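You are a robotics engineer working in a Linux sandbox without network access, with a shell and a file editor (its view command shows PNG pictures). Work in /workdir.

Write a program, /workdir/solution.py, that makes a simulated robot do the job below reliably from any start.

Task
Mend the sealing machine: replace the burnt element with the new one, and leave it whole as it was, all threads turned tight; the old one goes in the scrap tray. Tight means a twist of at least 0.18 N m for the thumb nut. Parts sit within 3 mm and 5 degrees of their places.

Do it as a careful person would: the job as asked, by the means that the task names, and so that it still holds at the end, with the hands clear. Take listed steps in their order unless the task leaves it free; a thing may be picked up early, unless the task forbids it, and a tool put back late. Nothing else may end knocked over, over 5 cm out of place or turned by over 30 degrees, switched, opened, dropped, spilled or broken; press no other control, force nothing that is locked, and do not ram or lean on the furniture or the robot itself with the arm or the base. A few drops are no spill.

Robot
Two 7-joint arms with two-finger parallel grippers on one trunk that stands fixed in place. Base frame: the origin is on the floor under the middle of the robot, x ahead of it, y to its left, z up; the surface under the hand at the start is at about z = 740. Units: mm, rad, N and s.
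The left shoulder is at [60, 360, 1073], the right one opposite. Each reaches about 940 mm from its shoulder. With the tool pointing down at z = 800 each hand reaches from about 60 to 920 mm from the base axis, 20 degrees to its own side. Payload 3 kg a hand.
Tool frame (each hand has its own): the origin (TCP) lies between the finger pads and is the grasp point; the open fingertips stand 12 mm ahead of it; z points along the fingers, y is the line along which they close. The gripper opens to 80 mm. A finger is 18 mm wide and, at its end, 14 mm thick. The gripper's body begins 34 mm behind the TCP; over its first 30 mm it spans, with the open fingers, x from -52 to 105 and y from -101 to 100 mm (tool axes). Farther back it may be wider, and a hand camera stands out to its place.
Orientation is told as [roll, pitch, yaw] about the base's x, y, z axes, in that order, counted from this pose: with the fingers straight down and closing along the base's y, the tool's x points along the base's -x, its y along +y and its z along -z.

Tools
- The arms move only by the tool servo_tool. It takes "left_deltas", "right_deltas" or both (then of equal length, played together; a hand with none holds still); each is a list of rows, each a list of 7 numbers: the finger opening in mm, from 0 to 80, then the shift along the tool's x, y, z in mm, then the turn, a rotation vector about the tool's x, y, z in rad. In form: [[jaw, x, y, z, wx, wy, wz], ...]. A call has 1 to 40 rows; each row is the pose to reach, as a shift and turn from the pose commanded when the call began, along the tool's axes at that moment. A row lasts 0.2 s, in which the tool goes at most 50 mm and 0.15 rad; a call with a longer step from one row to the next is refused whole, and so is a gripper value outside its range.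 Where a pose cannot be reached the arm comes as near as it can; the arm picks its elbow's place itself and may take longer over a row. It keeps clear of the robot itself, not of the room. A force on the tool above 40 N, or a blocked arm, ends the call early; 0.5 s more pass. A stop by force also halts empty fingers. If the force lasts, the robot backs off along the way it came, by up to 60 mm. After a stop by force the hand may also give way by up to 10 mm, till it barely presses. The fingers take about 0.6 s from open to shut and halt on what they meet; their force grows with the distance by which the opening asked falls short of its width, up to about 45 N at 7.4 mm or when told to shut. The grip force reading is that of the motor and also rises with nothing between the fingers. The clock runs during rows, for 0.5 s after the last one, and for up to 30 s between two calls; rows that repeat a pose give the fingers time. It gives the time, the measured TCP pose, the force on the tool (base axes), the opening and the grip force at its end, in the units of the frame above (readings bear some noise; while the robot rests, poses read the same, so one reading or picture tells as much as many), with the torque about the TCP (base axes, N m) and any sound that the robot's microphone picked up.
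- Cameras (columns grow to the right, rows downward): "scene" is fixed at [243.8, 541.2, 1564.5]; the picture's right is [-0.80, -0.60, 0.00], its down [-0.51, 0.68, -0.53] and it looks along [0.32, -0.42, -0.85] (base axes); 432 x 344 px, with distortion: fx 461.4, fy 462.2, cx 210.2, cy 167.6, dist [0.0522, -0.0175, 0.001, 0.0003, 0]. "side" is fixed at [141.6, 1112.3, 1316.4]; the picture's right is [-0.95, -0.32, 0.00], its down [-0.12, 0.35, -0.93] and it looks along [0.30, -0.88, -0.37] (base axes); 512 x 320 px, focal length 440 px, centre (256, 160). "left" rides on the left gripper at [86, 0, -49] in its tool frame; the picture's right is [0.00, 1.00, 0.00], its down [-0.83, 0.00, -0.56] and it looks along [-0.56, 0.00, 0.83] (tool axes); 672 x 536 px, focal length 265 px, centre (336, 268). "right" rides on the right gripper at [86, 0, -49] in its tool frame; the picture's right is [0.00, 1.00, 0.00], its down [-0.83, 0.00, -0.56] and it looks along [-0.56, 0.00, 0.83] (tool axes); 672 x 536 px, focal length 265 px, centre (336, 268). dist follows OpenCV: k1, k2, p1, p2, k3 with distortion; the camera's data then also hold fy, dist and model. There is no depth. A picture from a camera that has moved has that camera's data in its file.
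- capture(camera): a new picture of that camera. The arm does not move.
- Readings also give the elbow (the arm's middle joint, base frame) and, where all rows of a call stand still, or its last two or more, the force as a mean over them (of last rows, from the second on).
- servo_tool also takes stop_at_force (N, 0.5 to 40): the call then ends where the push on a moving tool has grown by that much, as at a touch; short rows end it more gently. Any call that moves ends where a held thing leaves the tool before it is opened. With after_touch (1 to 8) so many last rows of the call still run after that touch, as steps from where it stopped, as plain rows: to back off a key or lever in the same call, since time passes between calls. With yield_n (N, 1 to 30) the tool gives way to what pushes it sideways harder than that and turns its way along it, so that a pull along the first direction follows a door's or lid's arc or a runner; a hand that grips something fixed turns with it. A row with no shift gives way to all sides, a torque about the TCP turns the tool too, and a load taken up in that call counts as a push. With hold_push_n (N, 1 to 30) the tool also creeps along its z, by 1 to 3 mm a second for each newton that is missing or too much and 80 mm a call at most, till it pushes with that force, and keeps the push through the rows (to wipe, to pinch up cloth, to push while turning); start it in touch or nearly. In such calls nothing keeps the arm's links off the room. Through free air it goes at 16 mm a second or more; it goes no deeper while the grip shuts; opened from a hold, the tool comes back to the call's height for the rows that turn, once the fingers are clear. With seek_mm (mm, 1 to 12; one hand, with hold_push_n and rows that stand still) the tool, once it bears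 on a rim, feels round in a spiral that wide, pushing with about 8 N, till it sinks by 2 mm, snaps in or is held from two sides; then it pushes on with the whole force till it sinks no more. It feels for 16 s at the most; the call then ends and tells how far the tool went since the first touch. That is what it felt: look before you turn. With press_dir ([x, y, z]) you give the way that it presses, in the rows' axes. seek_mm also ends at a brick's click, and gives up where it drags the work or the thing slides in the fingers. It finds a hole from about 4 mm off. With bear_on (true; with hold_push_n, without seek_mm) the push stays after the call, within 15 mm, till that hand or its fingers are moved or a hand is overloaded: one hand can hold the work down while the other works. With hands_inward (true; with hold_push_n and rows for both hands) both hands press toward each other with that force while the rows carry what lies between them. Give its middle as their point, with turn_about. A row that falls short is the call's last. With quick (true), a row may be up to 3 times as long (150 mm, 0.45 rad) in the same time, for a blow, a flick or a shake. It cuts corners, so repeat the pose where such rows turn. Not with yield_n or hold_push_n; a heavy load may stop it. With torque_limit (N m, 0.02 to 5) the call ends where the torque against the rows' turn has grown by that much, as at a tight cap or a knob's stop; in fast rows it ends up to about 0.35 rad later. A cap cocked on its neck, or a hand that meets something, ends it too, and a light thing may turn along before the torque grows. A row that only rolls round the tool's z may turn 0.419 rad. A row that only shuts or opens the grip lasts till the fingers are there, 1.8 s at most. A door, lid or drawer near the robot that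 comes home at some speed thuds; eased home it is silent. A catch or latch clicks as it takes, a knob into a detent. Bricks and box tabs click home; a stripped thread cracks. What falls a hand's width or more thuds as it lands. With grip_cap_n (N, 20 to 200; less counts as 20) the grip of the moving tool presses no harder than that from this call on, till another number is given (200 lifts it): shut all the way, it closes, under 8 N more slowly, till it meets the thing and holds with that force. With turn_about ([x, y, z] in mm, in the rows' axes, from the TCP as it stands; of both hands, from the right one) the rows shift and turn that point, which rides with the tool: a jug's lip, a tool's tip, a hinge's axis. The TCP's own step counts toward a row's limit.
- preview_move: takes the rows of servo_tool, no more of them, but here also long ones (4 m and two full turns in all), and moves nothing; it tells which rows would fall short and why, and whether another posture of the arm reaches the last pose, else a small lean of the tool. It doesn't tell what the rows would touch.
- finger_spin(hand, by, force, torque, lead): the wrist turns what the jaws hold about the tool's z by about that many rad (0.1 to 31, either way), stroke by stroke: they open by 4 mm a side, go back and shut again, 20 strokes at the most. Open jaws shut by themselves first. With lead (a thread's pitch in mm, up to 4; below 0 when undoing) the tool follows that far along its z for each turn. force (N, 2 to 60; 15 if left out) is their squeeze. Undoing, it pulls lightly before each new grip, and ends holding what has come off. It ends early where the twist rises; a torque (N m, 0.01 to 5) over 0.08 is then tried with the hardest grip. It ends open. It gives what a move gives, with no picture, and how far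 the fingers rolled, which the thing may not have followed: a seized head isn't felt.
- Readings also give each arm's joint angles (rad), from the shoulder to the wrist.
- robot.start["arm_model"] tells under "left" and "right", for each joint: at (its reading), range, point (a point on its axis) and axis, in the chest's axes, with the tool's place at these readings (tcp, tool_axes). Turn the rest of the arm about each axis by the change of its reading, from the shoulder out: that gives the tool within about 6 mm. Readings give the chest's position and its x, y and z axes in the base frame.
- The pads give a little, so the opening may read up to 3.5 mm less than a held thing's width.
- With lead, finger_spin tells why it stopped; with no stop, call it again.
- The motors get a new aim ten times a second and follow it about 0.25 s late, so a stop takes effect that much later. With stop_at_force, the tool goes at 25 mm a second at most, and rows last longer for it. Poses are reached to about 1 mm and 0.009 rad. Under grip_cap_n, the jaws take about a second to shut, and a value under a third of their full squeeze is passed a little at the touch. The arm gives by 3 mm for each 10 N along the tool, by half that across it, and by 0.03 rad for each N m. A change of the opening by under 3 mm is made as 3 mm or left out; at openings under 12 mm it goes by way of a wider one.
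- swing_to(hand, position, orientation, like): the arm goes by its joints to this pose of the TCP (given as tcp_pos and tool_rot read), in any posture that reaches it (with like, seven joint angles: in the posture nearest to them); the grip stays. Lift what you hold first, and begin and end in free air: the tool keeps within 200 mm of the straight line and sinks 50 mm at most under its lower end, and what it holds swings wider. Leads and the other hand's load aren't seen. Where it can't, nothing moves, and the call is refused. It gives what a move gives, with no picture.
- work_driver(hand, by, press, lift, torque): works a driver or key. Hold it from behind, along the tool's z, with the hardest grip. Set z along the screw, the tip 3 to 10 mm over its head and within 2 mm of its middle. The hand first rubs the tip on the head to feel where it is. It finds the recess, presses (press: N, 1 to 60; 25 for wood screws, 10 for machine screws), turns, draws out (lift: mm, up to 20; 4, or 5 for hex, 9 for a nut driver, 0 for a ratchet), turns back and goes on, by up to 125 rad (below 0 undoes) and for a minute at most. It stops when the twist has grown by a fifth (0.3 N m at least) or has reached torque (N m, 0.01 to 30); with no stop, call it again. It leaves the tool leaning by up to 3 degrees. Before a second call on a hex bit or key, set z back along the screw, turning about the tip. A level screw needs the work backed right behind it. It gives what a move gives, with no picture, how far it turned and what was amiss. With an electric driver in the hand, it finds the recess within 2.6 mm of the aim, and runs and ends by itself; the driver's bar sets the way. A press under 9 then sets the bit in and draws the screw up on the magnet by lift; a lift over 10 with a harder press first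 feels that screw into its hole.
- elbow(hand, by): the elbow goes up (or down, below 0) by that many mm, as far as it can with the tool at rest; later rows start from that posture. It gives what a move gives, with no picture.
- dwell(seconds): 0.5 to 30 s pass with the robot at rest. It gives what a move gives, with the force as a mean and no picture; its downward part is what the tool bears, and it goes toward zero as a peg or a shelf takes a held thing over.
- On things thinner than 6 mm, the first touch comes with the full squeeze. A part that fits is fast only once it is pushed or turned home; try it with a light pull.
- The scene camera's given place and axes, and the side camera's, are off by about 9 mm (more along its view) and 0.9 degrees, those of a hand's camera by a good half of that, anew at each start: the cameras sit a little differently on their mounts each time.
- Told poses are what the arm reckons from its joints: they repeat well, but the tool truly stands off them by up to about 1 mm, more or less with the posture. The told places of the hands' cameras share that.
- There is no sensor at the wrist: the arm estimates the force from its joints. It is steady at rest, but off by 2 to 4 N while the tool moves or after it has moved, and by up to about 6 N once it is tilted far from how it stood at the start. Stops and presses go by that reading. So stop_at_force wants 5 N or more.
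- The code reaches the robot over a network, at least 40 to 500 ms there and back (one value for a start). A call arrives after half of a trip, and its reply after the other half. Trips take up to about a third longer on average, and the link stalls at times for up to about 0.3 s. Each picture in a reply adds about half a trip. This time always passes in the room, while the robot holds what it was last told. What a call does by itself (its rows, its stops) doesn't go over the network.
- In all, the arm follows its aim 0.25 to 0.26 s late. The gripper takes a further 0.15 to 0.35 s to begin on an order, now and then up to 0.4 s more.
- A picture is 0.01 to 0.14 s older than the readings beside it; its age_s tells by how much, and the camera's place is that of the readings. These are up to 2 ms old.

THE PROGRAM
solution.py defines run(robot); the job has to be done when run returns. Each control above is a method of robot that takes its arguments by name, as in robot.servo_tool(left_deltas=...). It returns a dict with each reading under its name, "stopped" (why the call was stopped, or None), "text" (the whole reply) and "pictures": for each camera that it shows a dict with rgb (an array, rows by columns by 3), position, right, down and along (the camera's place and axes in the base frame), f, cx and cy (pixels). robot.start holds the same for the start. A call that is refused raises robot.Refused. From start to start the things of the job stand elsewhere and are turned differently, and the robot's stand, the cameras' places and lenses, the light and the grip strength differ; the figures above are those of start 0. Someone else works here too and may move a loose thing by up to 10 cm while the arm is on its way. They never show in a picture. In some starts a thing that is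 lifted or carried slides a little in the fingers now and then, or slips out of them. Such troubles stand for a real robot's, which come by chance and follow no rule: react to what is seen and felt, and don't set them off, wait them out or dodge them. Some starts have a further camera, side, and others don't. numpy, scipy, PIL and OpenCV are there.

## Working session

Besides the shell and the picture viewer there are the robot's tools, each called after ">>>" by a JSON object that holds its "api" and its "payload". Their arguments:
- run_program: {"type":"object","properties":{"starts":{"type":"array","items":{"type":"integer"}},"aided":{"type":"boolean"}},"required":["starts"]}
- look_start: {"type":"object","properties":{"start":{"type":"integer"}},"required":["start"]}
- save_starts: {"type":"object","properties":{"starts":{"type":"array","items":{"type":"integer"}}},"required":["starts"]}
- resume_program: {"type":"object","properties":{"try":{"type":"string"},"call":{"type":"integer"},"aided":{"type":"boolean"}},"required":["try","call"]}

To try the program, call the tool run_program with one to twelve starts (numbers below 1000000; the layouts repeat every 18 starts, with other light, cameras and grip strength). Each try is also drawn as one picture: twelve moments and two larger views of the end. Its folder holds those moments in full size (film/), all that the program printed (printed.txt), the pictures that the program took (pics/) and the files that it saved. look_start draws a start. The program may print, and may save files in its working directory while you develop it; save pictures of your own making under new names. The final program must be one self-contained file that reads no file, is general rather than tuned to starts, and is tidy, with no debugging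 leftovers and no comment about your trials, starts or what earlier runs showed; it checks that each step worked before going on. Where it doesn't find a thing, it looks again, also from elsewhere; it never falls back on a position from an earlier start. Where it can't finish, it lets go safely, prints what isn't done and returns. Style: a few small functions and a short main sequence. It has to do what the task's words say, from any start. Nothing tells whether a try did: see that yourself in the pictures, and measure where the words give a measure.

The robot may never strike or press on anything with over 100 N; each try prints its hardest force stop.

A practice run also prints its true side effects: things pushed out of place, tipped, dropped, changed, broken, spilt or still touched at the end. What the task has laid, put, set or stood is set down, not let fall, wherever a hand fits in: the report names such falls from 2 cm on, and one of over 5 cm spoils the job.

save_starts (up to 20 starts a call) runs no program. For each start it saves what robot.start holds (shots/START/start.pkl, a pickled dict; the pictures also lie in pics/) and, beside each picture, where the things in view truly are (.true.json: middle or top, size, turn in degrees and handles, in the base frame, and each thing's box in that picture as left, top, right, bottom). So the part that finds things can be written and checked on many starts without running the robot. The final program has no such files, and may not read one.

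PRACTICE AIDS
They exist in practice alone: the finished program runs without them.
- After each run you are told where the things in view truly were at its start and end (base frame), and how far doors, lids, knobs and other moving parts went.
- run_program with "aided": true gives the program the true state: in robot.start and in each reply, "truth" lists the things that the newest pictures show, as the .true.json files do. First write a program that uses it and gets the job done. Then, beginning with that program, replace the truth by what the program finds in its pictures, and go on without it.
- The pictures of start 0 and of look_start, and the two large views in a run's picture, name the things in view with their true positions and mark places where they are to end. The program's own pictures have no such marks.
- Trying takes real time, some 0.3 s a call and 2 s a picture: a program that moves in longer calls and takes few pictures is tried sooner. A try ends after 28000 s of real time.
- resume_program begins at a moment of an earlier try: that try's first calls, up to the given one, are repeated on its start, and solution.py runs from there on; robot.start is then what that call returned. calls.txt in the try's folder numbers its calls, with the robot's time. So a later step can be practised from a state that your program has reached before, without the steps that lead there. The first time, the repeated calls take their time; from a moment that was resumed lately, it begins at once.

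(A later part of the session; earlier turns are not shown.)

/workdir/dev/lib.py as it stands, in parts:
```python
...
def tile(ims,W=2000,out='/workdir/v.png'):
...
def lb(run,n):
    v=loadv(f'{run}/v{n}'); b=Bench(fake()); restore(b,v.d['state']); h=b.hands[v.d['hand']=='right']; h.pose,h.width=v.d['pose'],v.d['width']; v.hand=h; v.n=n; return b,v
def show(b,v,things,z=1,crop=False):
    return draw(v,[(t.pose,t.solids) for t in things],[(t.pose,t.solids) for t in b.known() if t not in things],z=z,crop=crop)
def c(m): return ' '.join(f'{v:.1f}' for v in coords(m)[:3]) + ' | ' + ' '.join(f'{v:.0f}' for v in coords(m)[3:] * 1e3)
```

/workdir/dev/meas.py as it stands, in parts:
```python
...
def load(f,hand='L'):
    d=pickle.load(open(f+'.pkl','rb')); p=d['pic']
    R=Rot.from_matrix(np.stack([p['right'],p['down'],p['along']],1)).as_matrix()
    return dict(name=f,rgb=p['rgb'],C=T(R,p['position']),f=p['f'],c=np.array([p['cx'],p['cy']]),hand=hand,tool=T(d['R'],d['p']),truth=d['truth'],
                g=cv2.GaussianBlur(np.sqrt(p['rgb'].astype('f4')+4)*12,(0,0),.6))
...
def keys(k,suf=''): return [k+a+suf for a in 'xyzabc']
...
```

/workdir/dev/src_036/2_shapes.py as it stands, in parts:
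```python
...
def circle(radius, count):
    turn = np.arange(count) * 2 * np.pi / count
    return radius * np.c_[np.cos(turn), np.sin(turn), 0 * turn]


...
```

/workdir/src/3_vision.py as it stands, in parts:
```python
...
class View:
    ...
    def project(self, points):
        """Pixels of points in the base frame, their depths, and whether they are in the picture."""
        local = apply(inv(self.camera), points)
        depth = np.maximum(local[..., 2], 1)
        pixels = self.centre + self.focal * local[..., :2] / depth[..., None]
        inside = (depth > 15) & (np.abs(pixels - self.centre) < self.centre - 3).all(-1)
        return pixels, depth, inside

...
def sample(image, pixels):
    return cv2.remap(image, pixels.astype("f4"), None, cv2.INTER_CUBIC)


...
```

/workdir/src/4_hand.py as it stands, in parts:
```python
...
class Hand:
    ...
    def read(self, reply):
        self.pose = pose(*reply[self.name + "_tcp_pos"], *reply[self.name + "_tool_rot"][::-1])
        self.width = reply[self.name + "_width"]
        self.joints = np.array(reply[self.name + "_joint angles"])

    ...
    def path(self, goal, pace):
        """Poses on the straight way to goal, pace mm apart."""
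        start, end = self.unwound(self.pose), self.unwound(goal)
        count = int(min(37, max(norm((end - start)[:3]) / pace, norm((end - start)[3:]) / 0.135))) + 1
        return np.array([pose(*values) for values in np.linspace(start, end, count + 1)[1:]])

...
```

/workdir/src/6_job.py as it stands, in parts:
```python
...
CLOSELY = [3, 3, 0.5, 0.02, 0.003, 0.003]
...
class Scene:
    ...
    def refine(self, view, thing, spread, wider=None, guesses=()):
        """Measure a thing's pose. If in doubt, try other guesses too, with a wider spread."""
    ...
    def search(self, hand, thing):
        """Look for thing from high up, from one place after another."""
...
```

```bash
cd /workdir; cat dev/lg.py; echo ---51; cut -c1-170 runs/037_start51/log.txt | grep -v " s20 " | tail -22
```

```text
import sys,re
# lg.py RUN MODE FROM TO ; modes: s steps, f fits and contacts, a all
run=sys.argv[1]; mode=sys.argv[2] if len(sys.argv)>2 else 'f'; a=int(sys.argv[3]) if len(sys.argv)>3 else 0; b=int(sys.argv[4]) if len(sys.argv)>4 else 10**9
c=0
for l in open(f'/workdir/runs/{run}/log.txt'):
    l=l.rstrip(); m=re.search(r'\bc(\d+)\b',l)
    if m: c=int(m[1])
    if not a<=c<=b: continue
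    if l.startswith('  c'):
        if mode!='a' and not (' X ' in l or 'stop_at' in l or 'hold_push' in l or 'grip_cap' in l): continue
        l=re.sub(r"[\[\],{}']",'',l).replace('stop_at_force:','saf').replace('grip_cap_n:','cap').replace('the force on the tool changed by as much as was asked','touch')
        l=re.sub(r'; the comm.*','',l); l=re.sub(r' Tz \S+ j3 \S+ ey -?\d+','',l); l=re.sub(r'stopped in row (\d+) \(\w+ hand\):',r'r\1',l); l=re.sub(r' t\d+ ',' ',l)[:170]
    if l.startswith('LOOK') and mode!='a': continue
    if mode=='s' and ('FIT' in l or l.startswith('  c')): continue
    m=re.search(r'FIT.* s20 q(\S+)',l)
    if m and float(m[1])<.45: continue
    print(re.sub(' +',' ',l.replace('FIT ','')))
---51
LOOK v1 c3 left 385.2 339.4 1110.1 | -1 -0 6
== calibrate left c3 t0 cpu1
  c4 t7 l swing [385.7, 120.6, 1109.5] j3 0.194 ey 375 
LOOK v2 c5 left 385.2 120.6 1109.8 | 2 1 -3
  c6 t13 l n12  [750.1, 84.9, 926.5] [-0.904, 0.0, 0.002] w 79.9 F [-1.1, 1.8, 1.2] Tz -0.04 j3 0.126 ey 270 
LOOK v3 c7 left 749.8 85.1 926.2 | -905 -1 3
   FIT v3 machine s3 q0.57 at 654.0 15.9 798.6 | -2478 1 -2  d -2.1 -3.8 0.6 | -3 1 -2
   FIT v3 machine s1 q0.85 at 653.9 16.2 798.6 | -2479 2 -3  d -0.1 -0.3 0.0 | -1 0 -1
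  c8 t15 l n5  [653.8, 15.8, 924.7] [-0.904, 0.0, 0.002] w 79.9 F [0.1, 1.6, 0.4] Tz 0.03 j3 0.159 ey 256 
LOOK v4 c9 left 653.5 15.8 924.8 | -905 -1 2
   FIT v4 machine s3 q0.46 at 654.0 14.9 799.3 | -2476 -1 -2  d 0.7 1.1 1.3 | 2 -1 -2
   FIT v4 machine s1 q0.63 at 653.6 14.8 799.6 | -2477 -2 -3  d 0.3 -0.2 0.4 | -0 -1 -1
  c10 t22 l n26  [653.8, 14.9, 924.7] [2.236, -0.005, -0.001] w 79.9 F [-0.2, 1.0, -0.4] Tz 0.01 j3 0.702 ey 317 
  c11 t23 l swing [654.0, 14.6, 925.2] j3 0.143 ey 253 
LOOK v5 c12 left 653.9 14.0 925.1 | 2231 -4 -3
   FIT v5 machine s3 q0.46 at 656.0 13.4 799.1 | -2472 1 1  d -1.0 2.6 1.1 | 5 1 1
   FIT v5 machine s1 q0.56 at 656.3 12.8 799.2 | -2476 1 1  d 0.1 0.7 0.1 | -4 0 -0
   FIT v2 machine s2 q0.65 at 655.7 13.9 798.4 | -2471 0 -0  d -0.3 0.5 0.4 | -2 0 -0
   FIT v3 machine s2 q0.71 at 654.9 14.1 797.8 | -2469 -1 -3  d 0.1 -0.1 -0.2 | 0 -1 -3
   FIT v4 machine s2 q0.75 at 655.0 14.1 798.3 | -2471 -3 2  d 0.1 -0.1 0.3 | -1 -3 2
   FIT v5 machine s2 q0.71 at 654.9 14.2 798.0 | -2469 -1 2  d 0.1 -0.2 0.0 | 1 -1 2
END 21.7 12 9.913921348
```

```bash
cd /workdir; for s in 44 46 47 48 50 52 53; do echo "--- $s"; grep -n "^!!\|^## \| X " runs/037_start$s/log.txt | grep -v "spin\|force on the tool changed\|TROUBLE refit\|TROUBLE park\|hold_push" | sed -E 's/\{[^}]*\}//; s/ Tz.* X / X /' | cut -c1-210 | head -16; done
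```

```text
--- 44
677:  c393 t1019 l n8  [419.9, 342.7, 846.3] [-0.944, 0.004, -0.004] w 0.0 F [-1.3, 2.0, -1.4] X stopped in row 4 (left hand): the held thing left the tool; the commanded pose is now the measured one
678:!! TROUBLE take a part slipped out of the left hand
701:## FALLEN True thumb nut v86 419.0 344.1 746.3 | -943 -8 -0 true [([419.0, 344.0, 746.0], 18.0, 0), ([411.0, -367.0, 746.0], 43.0, 0)] 2s
851:  c510 t1332 r n2  [411.5, -366.3, 752.7] [1.572, 0.0, -0.001] w 24.4 F [-1.6, 0.2, -0.1] X stopped in row 1 (right hand): the force on the tool passed its limit at 40 N (the readings are from after the sto
--- 46
953:!! TROUBLE take the press arm is not where it was
1100:!! TROUBLE take the press arm is not seen clearly
1120:## FALLEN True press arm v131 736.8 -449.1 759.6 | 620 -42 3129 true [([737.0, -448.0, 760.0], -144.0, 178)] 83s
1122:  c650 t1571 r n6  [643.8, -512.0, 913.4] [0.695, 0.003, -0.002] w 79.9 F [-2.2, 0.0, 2.8] X stopped in row 5 (right hand): the force on the tool passed its limit at 40 N (the readings are from after the s
1123:!! TROUBLE take the right hand did not get through
1146:## FALLEN True press arm v135 736.7 -449.0 759.7 | 620 -42 3131 true [([737.0, -448.0, 760.0], -144.0, 178)] 17s
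1148:  c665 t1616 r n6  [625.7, -516.2, 905.4] [0.719, 0.035, -0.04] w 79.9 F [-3.2, -1.9, 1.8] X stopped in row 6 (right hand): the force on the tool passed its limit at 40 N (the readings are from after the s
1149:!! TROUBLE take the right hand did not get through
1172:## FALLEN True press arm v139 736.7 -449.0 759.7 | 620 -42 3130 true [([737.0, -448.0, 760.0], -144.0, 178)] 17s
1174:  c680 t1661 r n6  [650.4, -512.7, 914.4] [0.703, 0.002, -0.011] w 79.9 F [-1.6, -2.8, -0.7] X stopped in row 5 (right hand): the force on the tool passed its limit at 40 N (the readings are from after the
1175:!! TROUBLE take the right hand did not get through
1198:## FALLEN True press arm v143 736.7 -449.0 760.2 | 620 -41 3132 true [([737.0, -448.0, 760.0], -144.0, 178)] 17s
1200:  c695 t1706 r n6  [638.2, -512.9, 910.4] [0.698, 0.008, -0.014] w 79.9 F [-4.3, -1.7, 2.6] X stopped in row 5 (right hand): the force on the tool passed its limit at 40 N (the readings are from after the 
1201:!! TROUBLE take the right hand did not get through
1224:## FALLEN True press arm v147 736.6 -448.8 759.8 | 620 -41 3131 true [([737.0, -448.0, 760.0], -144.0, 178)] 95s
1226:  c710 t1763 r n6  [650.3, -511.5, 914.1] [0.703, -0.004, -0.002] w 79.9 F [-3.7, -1.9, 1.6] X stopped in row 5 (right hand): the force on the tool passed its limit at 40 N (the readings are from after the
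--- 47
520:!! TROUBLE take the tape cover is not where it was
564:  c327 t854 l n8  [661.5, 197.8, 901.3] [-1.651, -0.002, 0.004] w 15.7 F [0.1, 3.4, 0.0] X heard: thud stopped in row 7 (left hand): the held thing left the tool; the commanded pose is now the measured one
565:!! TROUBLE take a part slipped out of the left hand
588:## FALLEN True tape cover v76 656.6 197.9 747.2 | 1360 2 -3 true [([657.0, 197.0, 746.0], -102.0, 0)] 10s
662:  c397 t1018 l n8  [657.7, 286.8, 900.2] [1.175, 0.005, -0.005] w 10.6 F [-0.2, 0.5, -0.5] X heard: thud stopped in row 7 (left hand): the held thing left the tool; the commanded pose is now the measured on
663:!! TROUBLE take a part slipped out of the left hand
685:## FALLEN True tape cover v89 702.7 268.8 744.5 | 1232 -13 -578 true [] 40s
696:!! TROUBLE retrieve the tape cover does not come up
698:!! TROUBLE take the tape cover does not come up
723:## FALLEN True tape cover v93 702.1 269.4 744.1 | 1238 2 -1842 true [([687.0, 274.0, 746.0], 71.0, 180)] 41s
732:!! TROUBLE take the fingers missed the pin of the tape cover
757:## FALLEN True tape cover v97 702.5 268.9 743.2 | 1238 -0 -1867 true [([687.0, 274.0, 746.0], 71.0, 180)] 40s
766:!! TROUBLE take the fingers missed the pin of the tape cover
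791:## FALLEN True tape cover v101 692.2 272.3 732.7 | 1239 0 -1809 true [([687.0, 274.0, 746.0], 71.0, 180)] 38s
798:  c489 t1358 l n25  [619.9, 125.1, 763.3] [-1.904, -0.003, 0.0] w 75.5 F [1.2, 2.1, -0.6] X stopped in row 22 (left hand): the force on the tool passed its limit at 40 N (the readings are from after the sto
800:!! TROUBLE take the fingers missed the pin of the tape cover
--- 48
934:  c576 t1579 r n13  [586.8, 12.8, 869.6] [1.177, -0.006, 0.002] w 0.0 F [-0.2, 1.5, 0.9] X stopped in row 13 (right hand): the held thing left the tool; the commanded pose is now the measured one
935:!! TROUBLE take a part slipped out of the right hand
959:## FALLEN True press arm v118 583.1 7.6 833.8 | 1180 1 1 true [([582.0, 8.0, 834.0], -112.0, 0)] 75s
1039:!! TROUBLE take the press arm is not where it was
1117:!! TROUBLE take the press arm is not to be seen
1137:## FALLEN True press arm v139 718.3 -461.5 760.9 | 13 -45 3135 true [([718.0, -461.0, 760.0], -179.0, 178)] 78s
1141:  c670 t1838 r n7  [569.6, -450.7, 900.6] [0.014, 0.002, -0.01] w 79.9 F [-0.3, 3.5, 1.9] X stopped in row 7 (right hand): the force on the tool passed its limit at 40 N (the readings are from after the st
1142:!! TROUBLE take the right hand did not get through
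1165:## FALLEN True press arm v143 718.5 -461.8 761.2 | 13 -41 3134 true [([718.0, -461.0, 760.0], -179.0, 178)] 89s
1168:!! TROUBLE take the right hand did not get through
1191:## FALLEN True press arm v147 718.5 -461.8 760.3 | 14 -41 3121 true [([718.0, -461.0, 760.0], -179.0, 178)] 78s
1194:!! TROUBLE take the right hand did not get through
1217:## FALLEN True press arm v151 718.7 -461.8 761.1 | 13 -43 3127 true [([718.0, -461.0, 760.0], -179.0, 178)] 82s
1220:!! TROUBLE take the right hand did not get through
1243:## FALLEN True press arm v155 718.5 -461.9 760.9 | 14 -42 3119 true [([718.0, -461.0, 760.0], -179.0, 178)] 85s
1246:!! TROUBLE take the right hand did not get through
--- 50
545:!! TROUBLE take the tape cover is not where it was
580:  c320 t756 l n25  [554.4, 222.9, 781.5] [0.267, -0.002, -0.002] w 40.5 F [1.6, -1.8, -0.7] X stopped in row 16 (left hand): the force on the tool passed its limit at 40 N (the readings are from after the s
583:!! TROUBLE take the fingers did not get round the tape cover
607:## FALLEN True tape cover v75 554.3 222.6 746.7 | 275 4 -3 true [([554.0, 223.0, 746.0], 16.0, 0)] 10s
--- 52
228:  c97 t284 r n6  [557.8, -65.6, 839.2] [1.283, -0.003, 0.0] w 0.0 F [1.3, 1.0, 1.4] X stopped in row 5 (right hand): the held thing left the tool; the commanded pose is now the measured one
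229:!! TROUBLE take a part slipped out of the right hand
253:## FALLEN True thumb nut v25 557.4 -64.4 814.7 | -1 -11 -2 true [([732.0, 90.0, 809.0], -138.0, 0), ([557.0, -65.0, 815.0], -25.0, 0)] 1s
--- 53
413:  c236 t606 r n5  [478.6, 9.2, 900.2] [1.362, 0.0, 0.007] w 8.6 F [0.3, 0.0, -0.3] X stopped in row 5 (right hand): the held thing left the tool; the commanded pose is now the measured one
414:!! TROUBLE take a part slipped out of the right hand
416:!! TROUBLE scrap a part slipped out of the right hand
437:## FALLEN True burnt element v53 479.4 9.5 803.1 | 1362 0 48 true [([479.0, 11.0, 802.0], -102.0, 0)] 6s
532:  c312 t737 l n14  [474.5, 208.1, 900.5] [-0.951, -0.004, 0.002] w 3.8 F [-0.2, -0.4, -1.0] X stopped in row 6 (left hand): the held thing left the tool; the commanded pose is now the measured one
533:!! TROUBLE set_down a part slipped out of the left hand
556:## FALLEN True new element v69 458.0 40.5 740.9 | 1358 4 -379 true [([450.0, 212.0, 747.0], -36.0, 96)] 8s
559:!! TROUBLE retrieve the fingers cannot get at the new element
561:!! TROUBLE take the fingers cannot get at the new element
586:## FALLEN True new element v73 450.9 37.1 756.7 | 1358 -2 -309 true [([450.0, 212.0, 747.0], -36.0, 96)] 8s
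589:!! TROUBLE retrieve the fingers cannot get at the new element
591:!! TROUBLE take the fingers cannot get at the new element
617:## FALLEN True new element v77 452.6 39.5 753.8 | 1360 -10 -333 true [([450.0, 212.0, 747.0], -36.0, 96)] 8s
620:!! TROUBLE retrieve the fingers cannot get at the new element
622:!! TROUBLE take the fingers cannot get at the new element
647:## FALLEN True new element v81 452.1 39.6 758.2 | 1361 -10 -692 true [([450.0, 212.0, 747.0], -36.0, 96)] 25s
```

```bash
cd /workdir; cat > /tmp/b.py <<'E'
exec(open('/workdir/dev/lib.py').read())
ims=[]
for run,n in ('037_start46',130),('037_start48',138),('037_start48',140),('037_start47',93),('037_start47',94),('037_start53',70):
    b,v=lb(run,n); print(run,n,v.d['hand'],c(v.hand.pose)); ims.append(np.ascontiguousarray(v.rgb[::-1,::-1,::-1]))
tile(ims,W=2100)
E
python3 /tmp/b.py; python3 dev/mv.py '037*' | cut -c1-170
```

```text
037_start46 130 right 385.4 -340.2 1110.7 | -0 -4 -0
037_start48 138 right 386.2 -340.6 1109.9 | 1 -3 -3
037_start48 140 right 685.7 -401.4 949.4 | -65 -2 -1
037_start47 93 left 697.0 287.0 948.8 | -1141 2 1
037_start47 94 left 685.5 270.8 950.0 | -136 1 1
037_start53 70 left 462.1 204.7 949.8 | -367 -4 -1
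037_start46 press arm v114->v115 [740.0, -402.0, 763.0] -142.0 0 -> [737.0, -448.0, 760.0] -144.0 178 hand [ 745. -399.  821.]
037_start47 tape cover v67->v68 [682.0, 269.0, 746.0] -95.0 0 -> [662.0, 197.0, 746.0] -95.0 0 hand [683. 270. 765.]
037_start47 tape cover v87->v92 [659.0, 285.0, 746.0] 67.0 0 -> [687.0, 274.0, 746.0] 71.0 180 hand [ 386.  340. 1110.]
037_start48 press arm v129->v130 [691.0, -401.0, 763.0] 180.0 0 -> [718.0, -461.0, 760.0] -179.0 178 hand [ 701. -403.  823.]
037_start50 tape cover v66->v67 [635.0, 280.0, 746.0] 16.0 0 -> [554.0, 223.0, 746.0] 16.0 0 hand [635. 279. 821.]
037_start53 new element v67->v68 [479.0, 366.0, 760.0] -13.0 0 -> [450.0, 212.0, 747.0] -36.0 96 hand [ 386.  340. 1110.]
```

View /workdir/v.png

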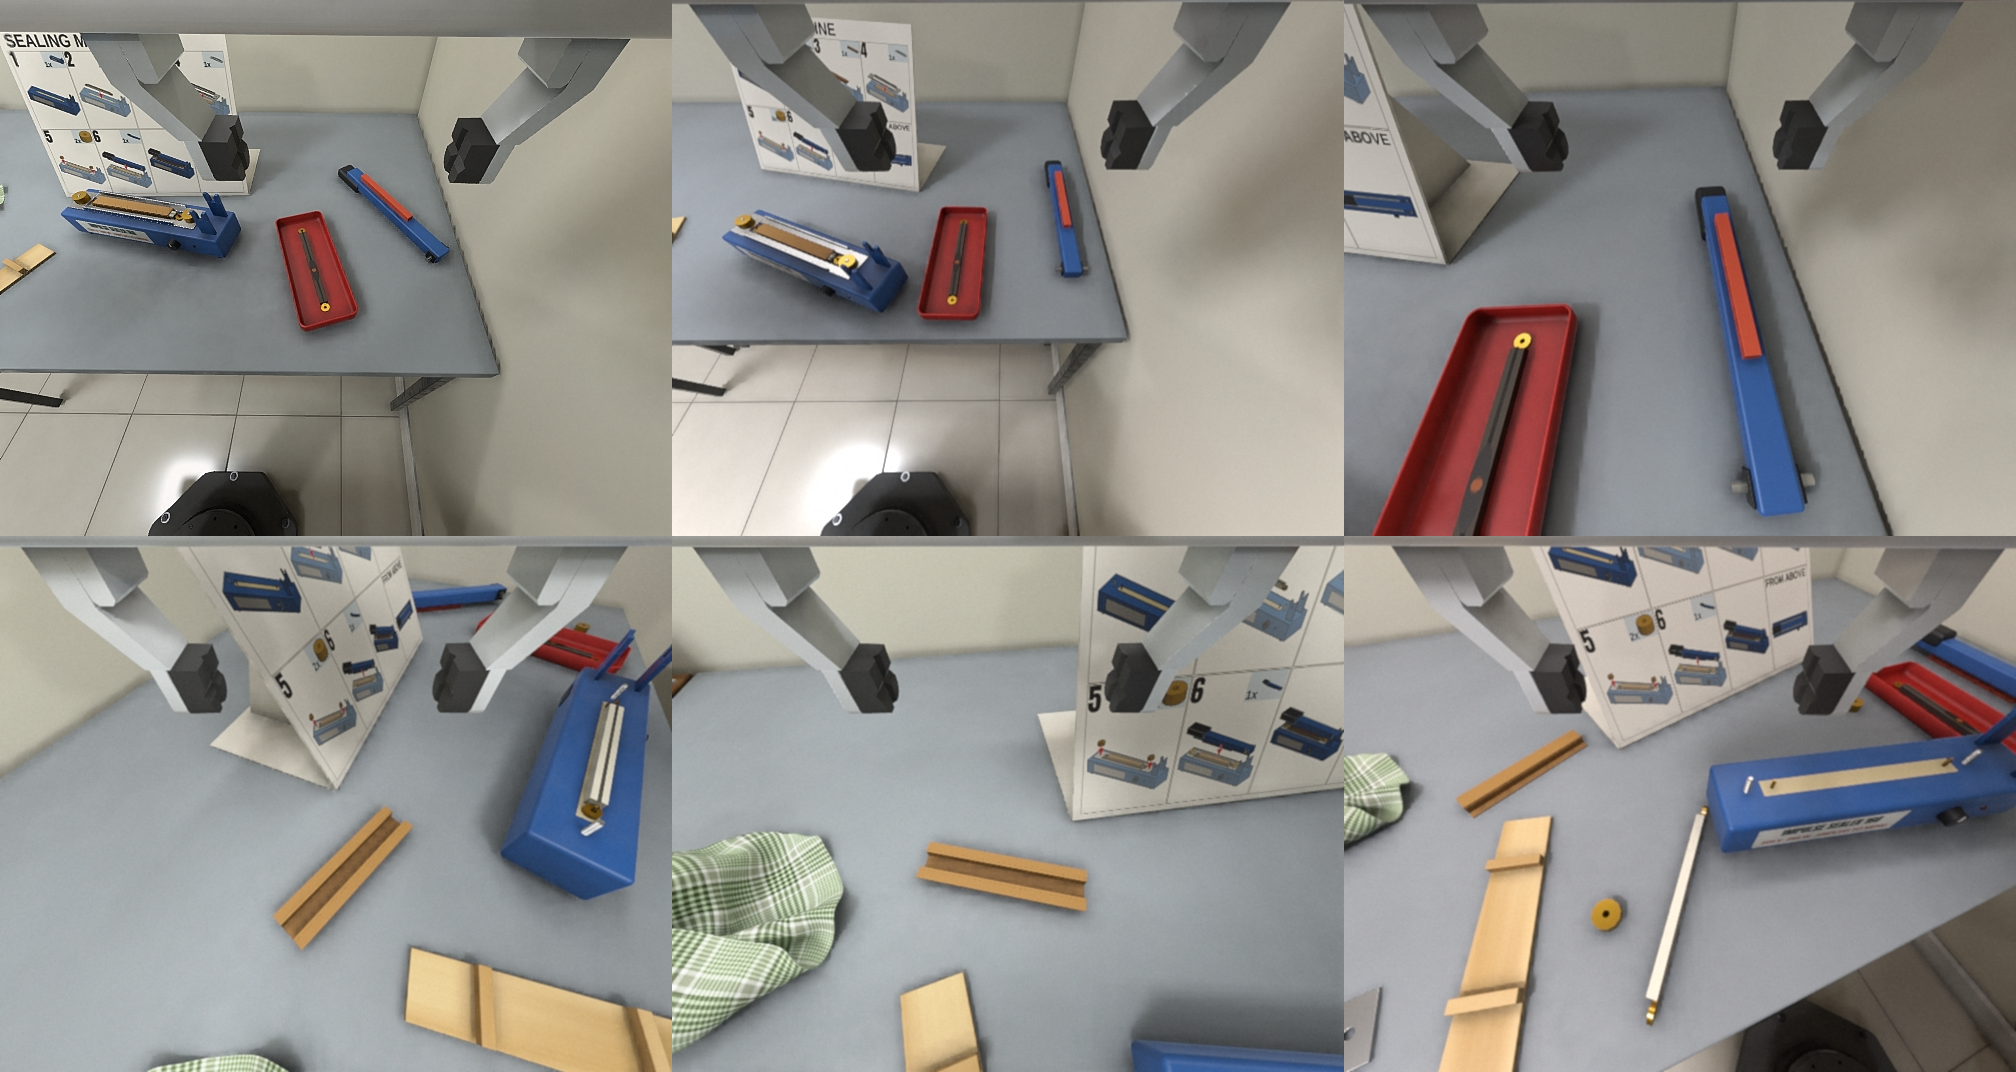

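```bash
cd /workdir; cat > /tmp/b.py <<'E'
exec(open('/workdir/dev/lib.py').read())
import re,os
best={}
for d in sorted(glob.glob('/workdir/runs/0[23]*')):
    if not os.path.exists(d+'/v40.pkl'): continue
    L=open(d+'/log.txt').read()
    if '== calibrate left c3' not in L: continue
    best[int(d.split('start')[1])%18]=(d.split('/')[-1],L)
ims=[]
G=np.mgrid[1150:100:-3.5,1000:-760:-3.5,740:741.][...,0].transpose(1,2,0)
for k in sorted(best):
    run,L=best[k]; out=np.zeros(G.shape,np.uint8)
    for hand in 'left','right':
        n=int(re.search(r'LOOK v(\d+) c\d+ %s 38\d\.\d -?3[34]\d'%hand,L)[1]); b,v=lb(run,n)
        px,_,ins=v.project(G); im=sample(v.rgb,px); m=ins&((G[...,1]>0)==(hand=='left')); out[m]=im[m][:,::-1]
    for x in range(200,1200,200):
        for y in range(-600,1000,200): cv2.circle(out,(int((1000-y)/3.5),int((1150-x)/3.5)),2,(0,0,255) if y else (255,0,0),-1)
    cv2.putText(out,str(k),(5,290),0,.8,(255,255,255),2); ims.append(out)
tile(ims,W=2020)
E
python3 /tmp/b.py
```

```text
(no output)
```

View /workdir/v.png

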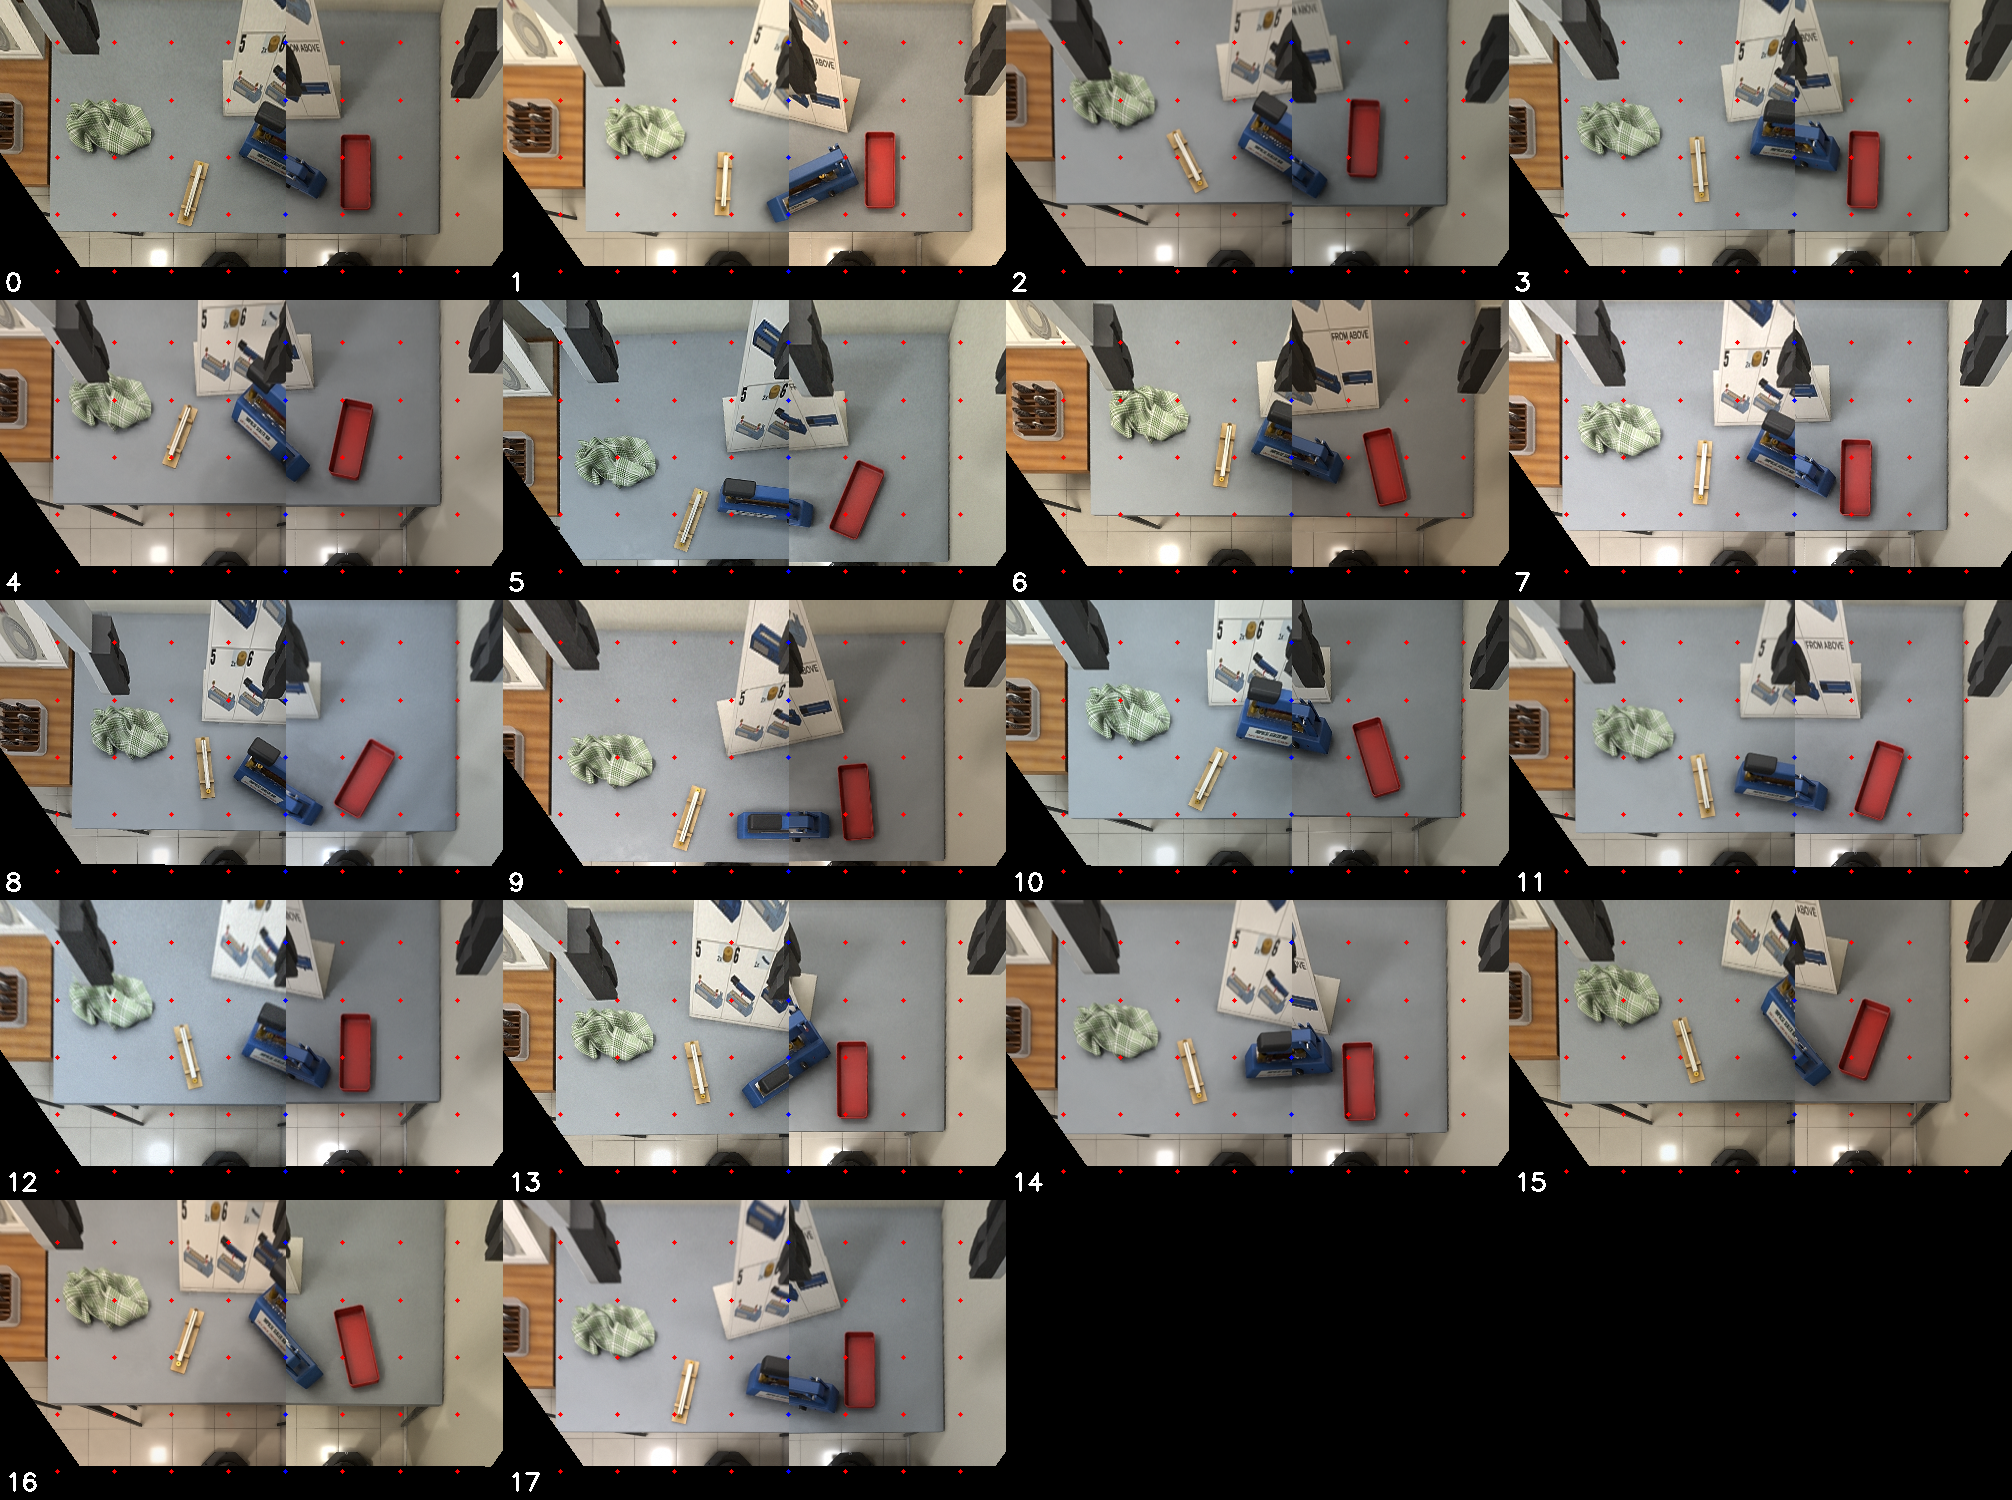

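```bash
cd /workdir; for s in 46 52 48; do echo "--- $s"; n=$(grep -n "does not sit right" runs/037_start$s/log.txt | head -1 | cut -d: -f1); sed -n "$((n-24)),$((n+1))p" runs/037_start$s/log.txt | sed -E "s/ Tz [^X]*//; s/stopped in row/r/; s/the force on the tool changed.*/touch/; s/[][,{}']//g; s/ +/ /g" | grep -v "^LOOK" | cut -c1-140; done; echo --- 44; python3 dev/lg.py 037_start44 a 503 513; echo --- 50;  python3 dev/lg.py 037_start50 a 316 322
```

```text
--- 46
 -> take left -0.0 0.0 -15.2 | 0 0 0
== set_down tape cover c328 t776 cpu52
 c329 t779 l n8 675.0 50.9 900.1 -1.773 -0.004 0.004 w 20.5 F 0.0 0.3 -1.0
 FIT v69 tape cover s2 q0.78 at 675.1 51.2 885.1 | -1773 -4 4 d -0.5 0.2 0.3 | 2 -3 -1
 c331 t783 l n16 stop_at_force: 10 674.2 51.3 832.9 -1.775 0.002 -0.003 w 20.5 F 1.2 -0.5 -0.3
 FIT v70 tape cover s2 q0.68 at 674.4 51.3 818.2 | -1773 1 -1 d -0.0 0.0 0.2 | 1 1 2
 c333 t784 l n4 stop_at_force: 10 674.3 51.3 827.0 -1.775 0.002 -0.003 w 20.5 F 0.6 0.3 -0.2
 c334 t786 l n3 674.5 49.7 827.0 -1.784 0.002 -0.003 w 20.5 F 0.1 -0.4 0.1
 c335 t787 l n3 674.2 50.5 826.9 -1.775 0.002 -0.003 w 20.5 F 0.5 -0.1 -0.1
 c336 t789 l n25 stop_at_force: 6 674.7 50.6 822.1 -1.775 0.002 -0.003 w 20.5 F 0.5 -0.2 0.0X r 9 (left hand): touch
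 c337 t799 l n2 hold_push_n: 8 seek_mm: 3 677.4 55.0 812.6 -1.773 0.005 -0.002 w 20.5 F -1.1 -0.1 0.8X the left tool went since the first to
 c338 t800 l n2 grip_cap_n: 20 677.4 55.1 812.5 -1.773 0.005 -0.002 w 30.6 F -0.1 -0.1 0.5
 c339 t802 l n5 678.1 55.7 842.5 -1.773 0.005 -0.002 w 30.6 F 1.0 -0.4 1.0
 -> set_down machine 0.0 -0.0 0.0 | 0 0 0
 c340 t803 l n6 677.4 55.5 900.0 -1.773 0.005 -0.002 w 30.6 F 0.9 0.2 -0.8
 c341 t805 l n3 675.3 50.4 899.6 -1.773 0.005 -0.002 w 30.6 F 0.5 0.8 0.0
 FIT v71 machine s3 q0.42 at 674.5 50.8 798.1 | -1775 -0 -0 d 0.2 -0.1 0.1 | 0 -0 -0
 FIT v71 machine s1 q0.89 at 674.5 50.8 798.2 | -1775 -0 -0 d 0.0 -0.0 0.0 | -0 -0 -0
 FIT v71 machine s3 q0.42 at 674.5 50.8 798.1 | -1775 -0 -0 d -0.0 0.0 0.1 | 0 -0 -0
 FIT v71 machine s1 q0.92 at 674.5 50.8 798.2 | -1775 -0 -0 d 0.0 -0.0 0.0 | -0 -0 -0
 FIT v71 tape cover s3 q0.95 at 677.1 55.4 798.2 | -1776 0 -0 d -5.0 1.6 0.2 | -0 0 -0
!! TROUBLE refit the tape cover does not sit right
 -> refit machine -5.0 1.6 0.2 | -0 0 -0
--- 52
== set_down tape cover c354 t846 cpu69
 c355 t848 l n7 644.2 12.6 899.5 -2.416 0.0 -0.002 w 20.5 F -0.3 -0.3 1.0
 FIT v76 tape cover s2 q0.66 at 644.6 12.7 884.0 | -2416 -3 -1 d 0.4 0.6 0.3 | 1 -4 -0
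 c357 t852 l n16 stop_at_force: 10 644.0 13.6 834.3 -2.424 0.0 0.005 w 20.5 F 0.5 -1.5 1.7
 FIT v77 tape cover s2 q0.54 at 644.6 13.5 818.7 | -2423 -2 1 d 0.2 0.0 0.2 | 0 1 -4
 c359 t854 l n4 stop_at_force: 10 645.0 12.8 827.1 -2.424 0.0 0.005 w 20.5 F -0.3 -0.3 1.9
 c360 t856 l n3 643.5 13.5 827.2 -2.416 0.009 0.005 w 20.5 F 0.4 -1.1 1.0
 c361 t857 l n3 643.8 13.6 827.1 -2.424 0.009 0.005 w 20.5 F -1.2 -0.2 0.3
 c362 t858 l n3 644.4 13.8 827.5 -2.416 0.008 0.005 w 20.5 F -0.1 -1.8 0.7
 c363 t860 l n24 stop_at_force: 6 644.9 13.3 823.7 -2.416 0.008 0.005 w 20.5 F -1.4 -0.9 0.7X r 8 (left hand): touch
 c364 t878 l n2 hold_push_n: 8 seek_mm: 3 642.5 10.4 814.7 -2.407 -0.002 0.008 w 20.5 F 2.2 -1.7 8.2X the left tool went since the first tou
 c365 t880 l n2 grip_cap_n: 20 642.5 10.5 814.7 -2.409 -0.002 0.007 w 30.4 F 0.6 -0.6 -0.5
 c366 t882 l n6 640.8 11.0 840.4 -2.417 -0.002 0.007 w 30.4 F -0.2 -0.5 -1.0
 -> set_down machine 0.0 0.0 0.0 | 0 0 0
 c367 t884 l n6 641.3 11.7 899.8 -2.417 -0.002 0.007 w 30.4 F -0.9 -0.3 -0.1
 c368 t885 l n3 645.0 12.5 899.7 -2.417 0.0 -0.002 w 30.4 F -1.7 -1.9 -0.6
 FIT v78 machine s3 q0.44 at 644.9 12.8 798.1 | -2418 0 -0 d 0.0 0.4 0.1 | 1 0 -0
 FIT v78 machine s1 q0.88 at 644.9 12.8 798.2 | -2418 0 -1 d -0.0 -0.0 0.1 | -0 -0 -0
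 FIT v78 machine s3 q0.45 at 644.9 12.8 798.1 | -2418 0 -0 d 0.0 0.0 0.1 | 0 0 -0
 FIT v78 machine s1 q0.88 at 644.9 12.8 798.2 | -2418 0 -1 d -0.0 -0.0 0.0 | -0 -0 -0
 FIT v78 tape cover s3 q0.88 at 643.7 10.0 798.3 | -2419 -0 0 d 2.8 1.3 0.3 | -0 -0 0
!! TROUBLE refit the tape cover does not sit right
 -> refit machine 2.8 1.3 0.3 | -0 -0 0
--- 48
 c541 t1509 r n8 stop_at_force: 10 586.8 14.6 873.9 1.169 0.002 0.0 w 32.0 F 0.1 1.4 0.5
 FIT v110 press arm s2 q0.78 at 589.4 19.0 848.6 | 1170 -1 -0 d 0.0 0.0 -0.0 | 1 -1 -0
 c543 t1511 r n4 stop_at_force: 10 587.8 15.1 868.5 1.169 0.002 0.0 w 32.0 F 1.2 0.2 -1.6
 c544 t1513 r n5 stop_at_force: 10 587.5 14.7 862.9 1.169 0.002 0.0 w 32.0 F -0.2 1.1 -2.4
 c545 t1514 r n3 588.1 13.8 863.3 1.178 0.002 0.0 w 32.0 F -1.4 1.9 -2.7
 c546 t1516 r n3 587.5 14.7 863.3 1.17 0.003 0.0 w 32.0 F -0.5 1.5 -1.9
 c547 t1524 r n39 stop_at_force: 12 587.5 14.9 853.6 1.169 -0.002 -0.003 w 32.0 F 0.5 0.3 -1.5
 c548 t1526 r n3 587.6 15.0 853.6 1.169 -0.002 -0.003 w 32.0 F 0.6 0.4 -1.6
 c549 t1527 r n3 588.3 13.9 853.7 1.169 -0.002 -0.003 w 32.0 F 0.3 0.6 -0.7
 c550 t1529 r n3 587.9 14.9 853.9 1.169 -0.002 -0.003 w 32.0 F 1.0 -0.6 -1.2
 c551 t1534 r n28 stop_at_force: 6 587.7 14.2 835.8 1.169 -0.002 -0.003 w 32.0 F 0.0 2.7 0.8X r 20 (right hand): touch
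 c552 t1535 r n2 grip_cap_n: 200 587.8 14.2 835.9 1.169 -0.002 -0.003 w 41.9 F -0.2 1.8 2.8
 c553 t1537 r n5 587.4 14.4 865.4 1.169 -0.002 -0.003 w 41.9 F -1.0 -0.9 -0.3
 -> set_down machine 0.0 0.0 13.0 | 3142 0 0
 c554 t1539 r n5 587.9 14.3 900.1 1.169 -0.002 -0.003 w 41.9 F 0.0 0.2 3.3
 c555 t1540 r n4 556.2 -58.9 900.6 1.171 0.002 0.004 w 41.9 F -0.6 1.6 2.4
 FIT v111 machine s3 q0.50 at 590.4 18.4 798.3 | -1974 -0 -1 d 0.5 1.0 0.3 | -3 -0 -1
 FIT v111 machine s1 q0.69 at 589.8 19.2 798.0 | -1971 1 -1 d -0.5 -0.9 -0.2 | 2 1 -0
 FIT v111 machine s3 q0.49 at 590.4 18.4 798.2 | -1974 -0 -1 d 0.5 0.9 0.2 | -2 -0 -1
 FIT v111 machine s1 q0.69 at 589.8 19.2 798.0 | -1971 1 -1 d -0.5 -0.9 -0.2 | 2 1 -0
 FIT v111 press arm s3 q0.51 at 590.1 15.9 811.1 | 1169 -0 0 d -3.0 -1.6 0.1 | -1 -0 0
 FIT v111 press arm s4 q0.54 at 590.3 15.9 812.4 | 1166 1 1 d -2.9 -1.8 1.4 | -4 1 1
!! TROUBLE refit the press arm does not sit right
 -> refit machine 3.0 1.6 13.1 | 3141 -0 0
--- 44
LOOK v104 c503 right 412.6 -366.8 822.5 | 1565 -1 -1
 v104 thumb nut s3 q0.70 at 412.1 -365.9 737.8 | 1566 2 0 d 0.2 -0.1 0.0 | -0 -0 -0
 c504 r n26 saf 8 412.0 -364.6 752.7 1.566 0.0 -0.002 w 44.5 F -0.1 0.3 1.4
LOOK v105 c505 right 412.7 -365.1 752.6 | 1565 -1 -0
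 v105 thumb nut s3 q0.53 at 412.1 -364.4 737.8 | 1566 2 1 d 1.5 0.0 0.1 | -0 0 0
 v105 thumb nut s4 q0.76 at 412.0 -366.8 740.0 | 1568 -11 0 d -0.9 0.1 2.2 | 2 -12 -0
 c506 r n3 411.1 -365.9 752.7 1.566 0.0 -0.002 w 44.5 F -0.6 3.4 3.9
 c507 r n3 411.4 -367.1 752.6 1.572 0.0 -0.002 w 44.5 F -0.7 2.4 3.0
 c508 r n3 412.2 -367.8 752.7 1.564 0.0 -0.002 w 44.5 F -1.1 1.1 2.3
 c509 r n3 411.9 -367.5 752.7 1.572 0.0 -0.001 w 44.5 F -1.1 -2.0 2.6
 c510 r n2 cap 200 411.5 -366.3 752.7 1.572 0.0 -0.001 w 24.4 F -1.6 0.2 -0.1 X r1 the force on the tool passed its limit at 40 N (the readings are from after the stop)
 c511 r n6 saf 18 411.4 -366.3 755.3 1.572 0.0 -0.001 w 24.4 F -2.0 0.6 -1.3
 c512 r n6 411.2 -366.3 765.6 1.572 0.0 -0.001 w 24.4 F -0.9 0.9 -2.0
 c513 r n8 411.0 -366.3 899.7 1.572 -0.002 -0.001 w 24.4 F -2.0 1.3 -0.6
 -> take right 0.0 0.0 -14.5 | -0 0 0
== set_down thumb nut c513 t1339 cpu75
--- 50
LOOK v71 c316 left 553.7 222.7 900.5 | 269 4 -8
 v71 tape cover s3 q0.97 at 554.4 222.5 740.1 | 273 1 -2 d 0.1 -0.1 -0.0 | -1 -0 0
 v71 tape cover s3 q0.97 at 554.4 222.5 740.0 | 273 1 -2 d 0.0 -0.0 -0.0 | -0 -0 0
 c317 l n3 554.7 222.7 879.7 0.278 -0.003 0.002 w 40.5 F 1.7 -1.2 1.7
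 c318 l n5 554.7 222.9 822.5 0.269 -0.002 0.002 w 40.5 F 0.6 -0.4 0.1
LOOK v72 c319 left 554.5 222.8 822.3 | 269 -1 2
 v72 tape cover s3 q0.97 at 554.0 222.5 740.1 | 274 1 -2 d -0.4 0.1 0.1 | 1 -0 -0
 c320 l n25 saf 8 554.4 222.9 781.5 0.267 -0.002 -0.002 w 40.5 F 1.6 -1.8 -0.7 X r16 the force on the tool passed its limit at 40 N (the readings are from after the stop
LOOK v73 c321 left 554.1 222.8 781.2 | 268 -1 -2
 v73 tape cover s3 q0.97 at 553.6 222.6 740.2 | 274 1 -3 d -0.4 0.2 0.1 | 0 -0 -0
!! TROUBLE take the fingers did not get round the tape cover
 -> take None 553.6 222.6 740.2 | 274 1 -3
!! TROUBLE refit the fingers did not get round the tape cover
 -> refit None 553.6 222.6 740.2 | 274 1 -3
== refit tape cover c321 t756 cpu60
== park tape cover c321 t756 cpu60
 c322 l n10 554.4 222.6 900.4 0.268 -0.002 0.002 w 40.5 F 1.2 0.8 -1.5
```

```bash
cd /workdir; for s in 44 45 48 49 50 52; do grep "FIT.*press arm s[34] " runs/037_start$s/log.txt | sed -n '1,3p;$p' | awk '{printf "%s %s %s (%s %s %s) | ", $2,$5,$6,$(NF-6),$(NF-5),$(NF-4)}'; echo; done; cat > /tmp/b.py <<'E'
exec(open('/workdir/dev/lib.py').read())
ims=[]
for run,n in ('037_start48',111),('036_start38',14):
    b,v=lb(run,n); b.refine(v,b.arm,CLOSELY); ims.append(show(b,v,[b.arm],z=2.5,crop=True))
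tile(ims,W=2100)
E
python3 /tmp/b.py; python3 - <<'E'
import pickle,glob
d=pickle.load(open(sorted(glob.glob('/workdir/shots/*/start.pkl'))[0],'rb'))
for j in d['arm_model']['left']['joints'] if 'joints' in d['arm_model']['left'] else []: print(j['range'],end=' ')
print(d['arm_model']['left'].keys())
E
```

```text
v14 s3 q0.57 (-1.4 0.6 0.0) | v14 s4 q0.58 (-1.3 0.6 0.2) | v19 s3 q0.55 (1.3 -1.9 -0.0) | v124 s4 q0.67 (-0.3 0.0 0.2) | 
v14 s3 q0.69 (0.4 -0.3 -0.1) | v19 s3 q0.64 (0.4 -1.9 -0.1) | v19 s3 q0.64 (-0.0 -0.0 -0.1) | v111 s3 q0.65 (0.0 -1.2 -0.0) | 
v14 s3 q0.56 (-0.1 -0.5 -0.0) | v14 s4 q0.61 (0.7 0.3 -4.2) | v19 s3 q0.63 (0.6 -0.4 -0.0) | v159 s3 q0.68 (0.2 0.0 -0.0) | 
v14 s3 q0.70 (-1.9 -0.0 -0.1) | v19 s3 q0.63 (3.4 -0.6 0.0) | v19 s3 q0.63 (0.1 0.0 0.0) | v111 s3 q0.61 (-2.1 -1.2 0.0) | 
v14 s3 q0.71 (0.1 -0.1 0.2) | v19 s3 q0.68 (1.7 -0.5 -0.1) | v19 s3 q0.69 (0.0 0.0 -0.1) | v129 s3 q0.68 (-0.2 -0.6 -0.3) | 
v14 s3 q0.67 (0.1 0.2 0.0) | v19 s3 q0.56 (0.7 0.6 -0.0) | v19 s3 q0.59 (0.0 0.0 -0.0) | v126 s3 q0.62 (-0.1 -0.2 0.0) | 
dict_keys(['at', 'range', 'point', 'axis', 'slides', 'tcp', 'tool_axes'])
```

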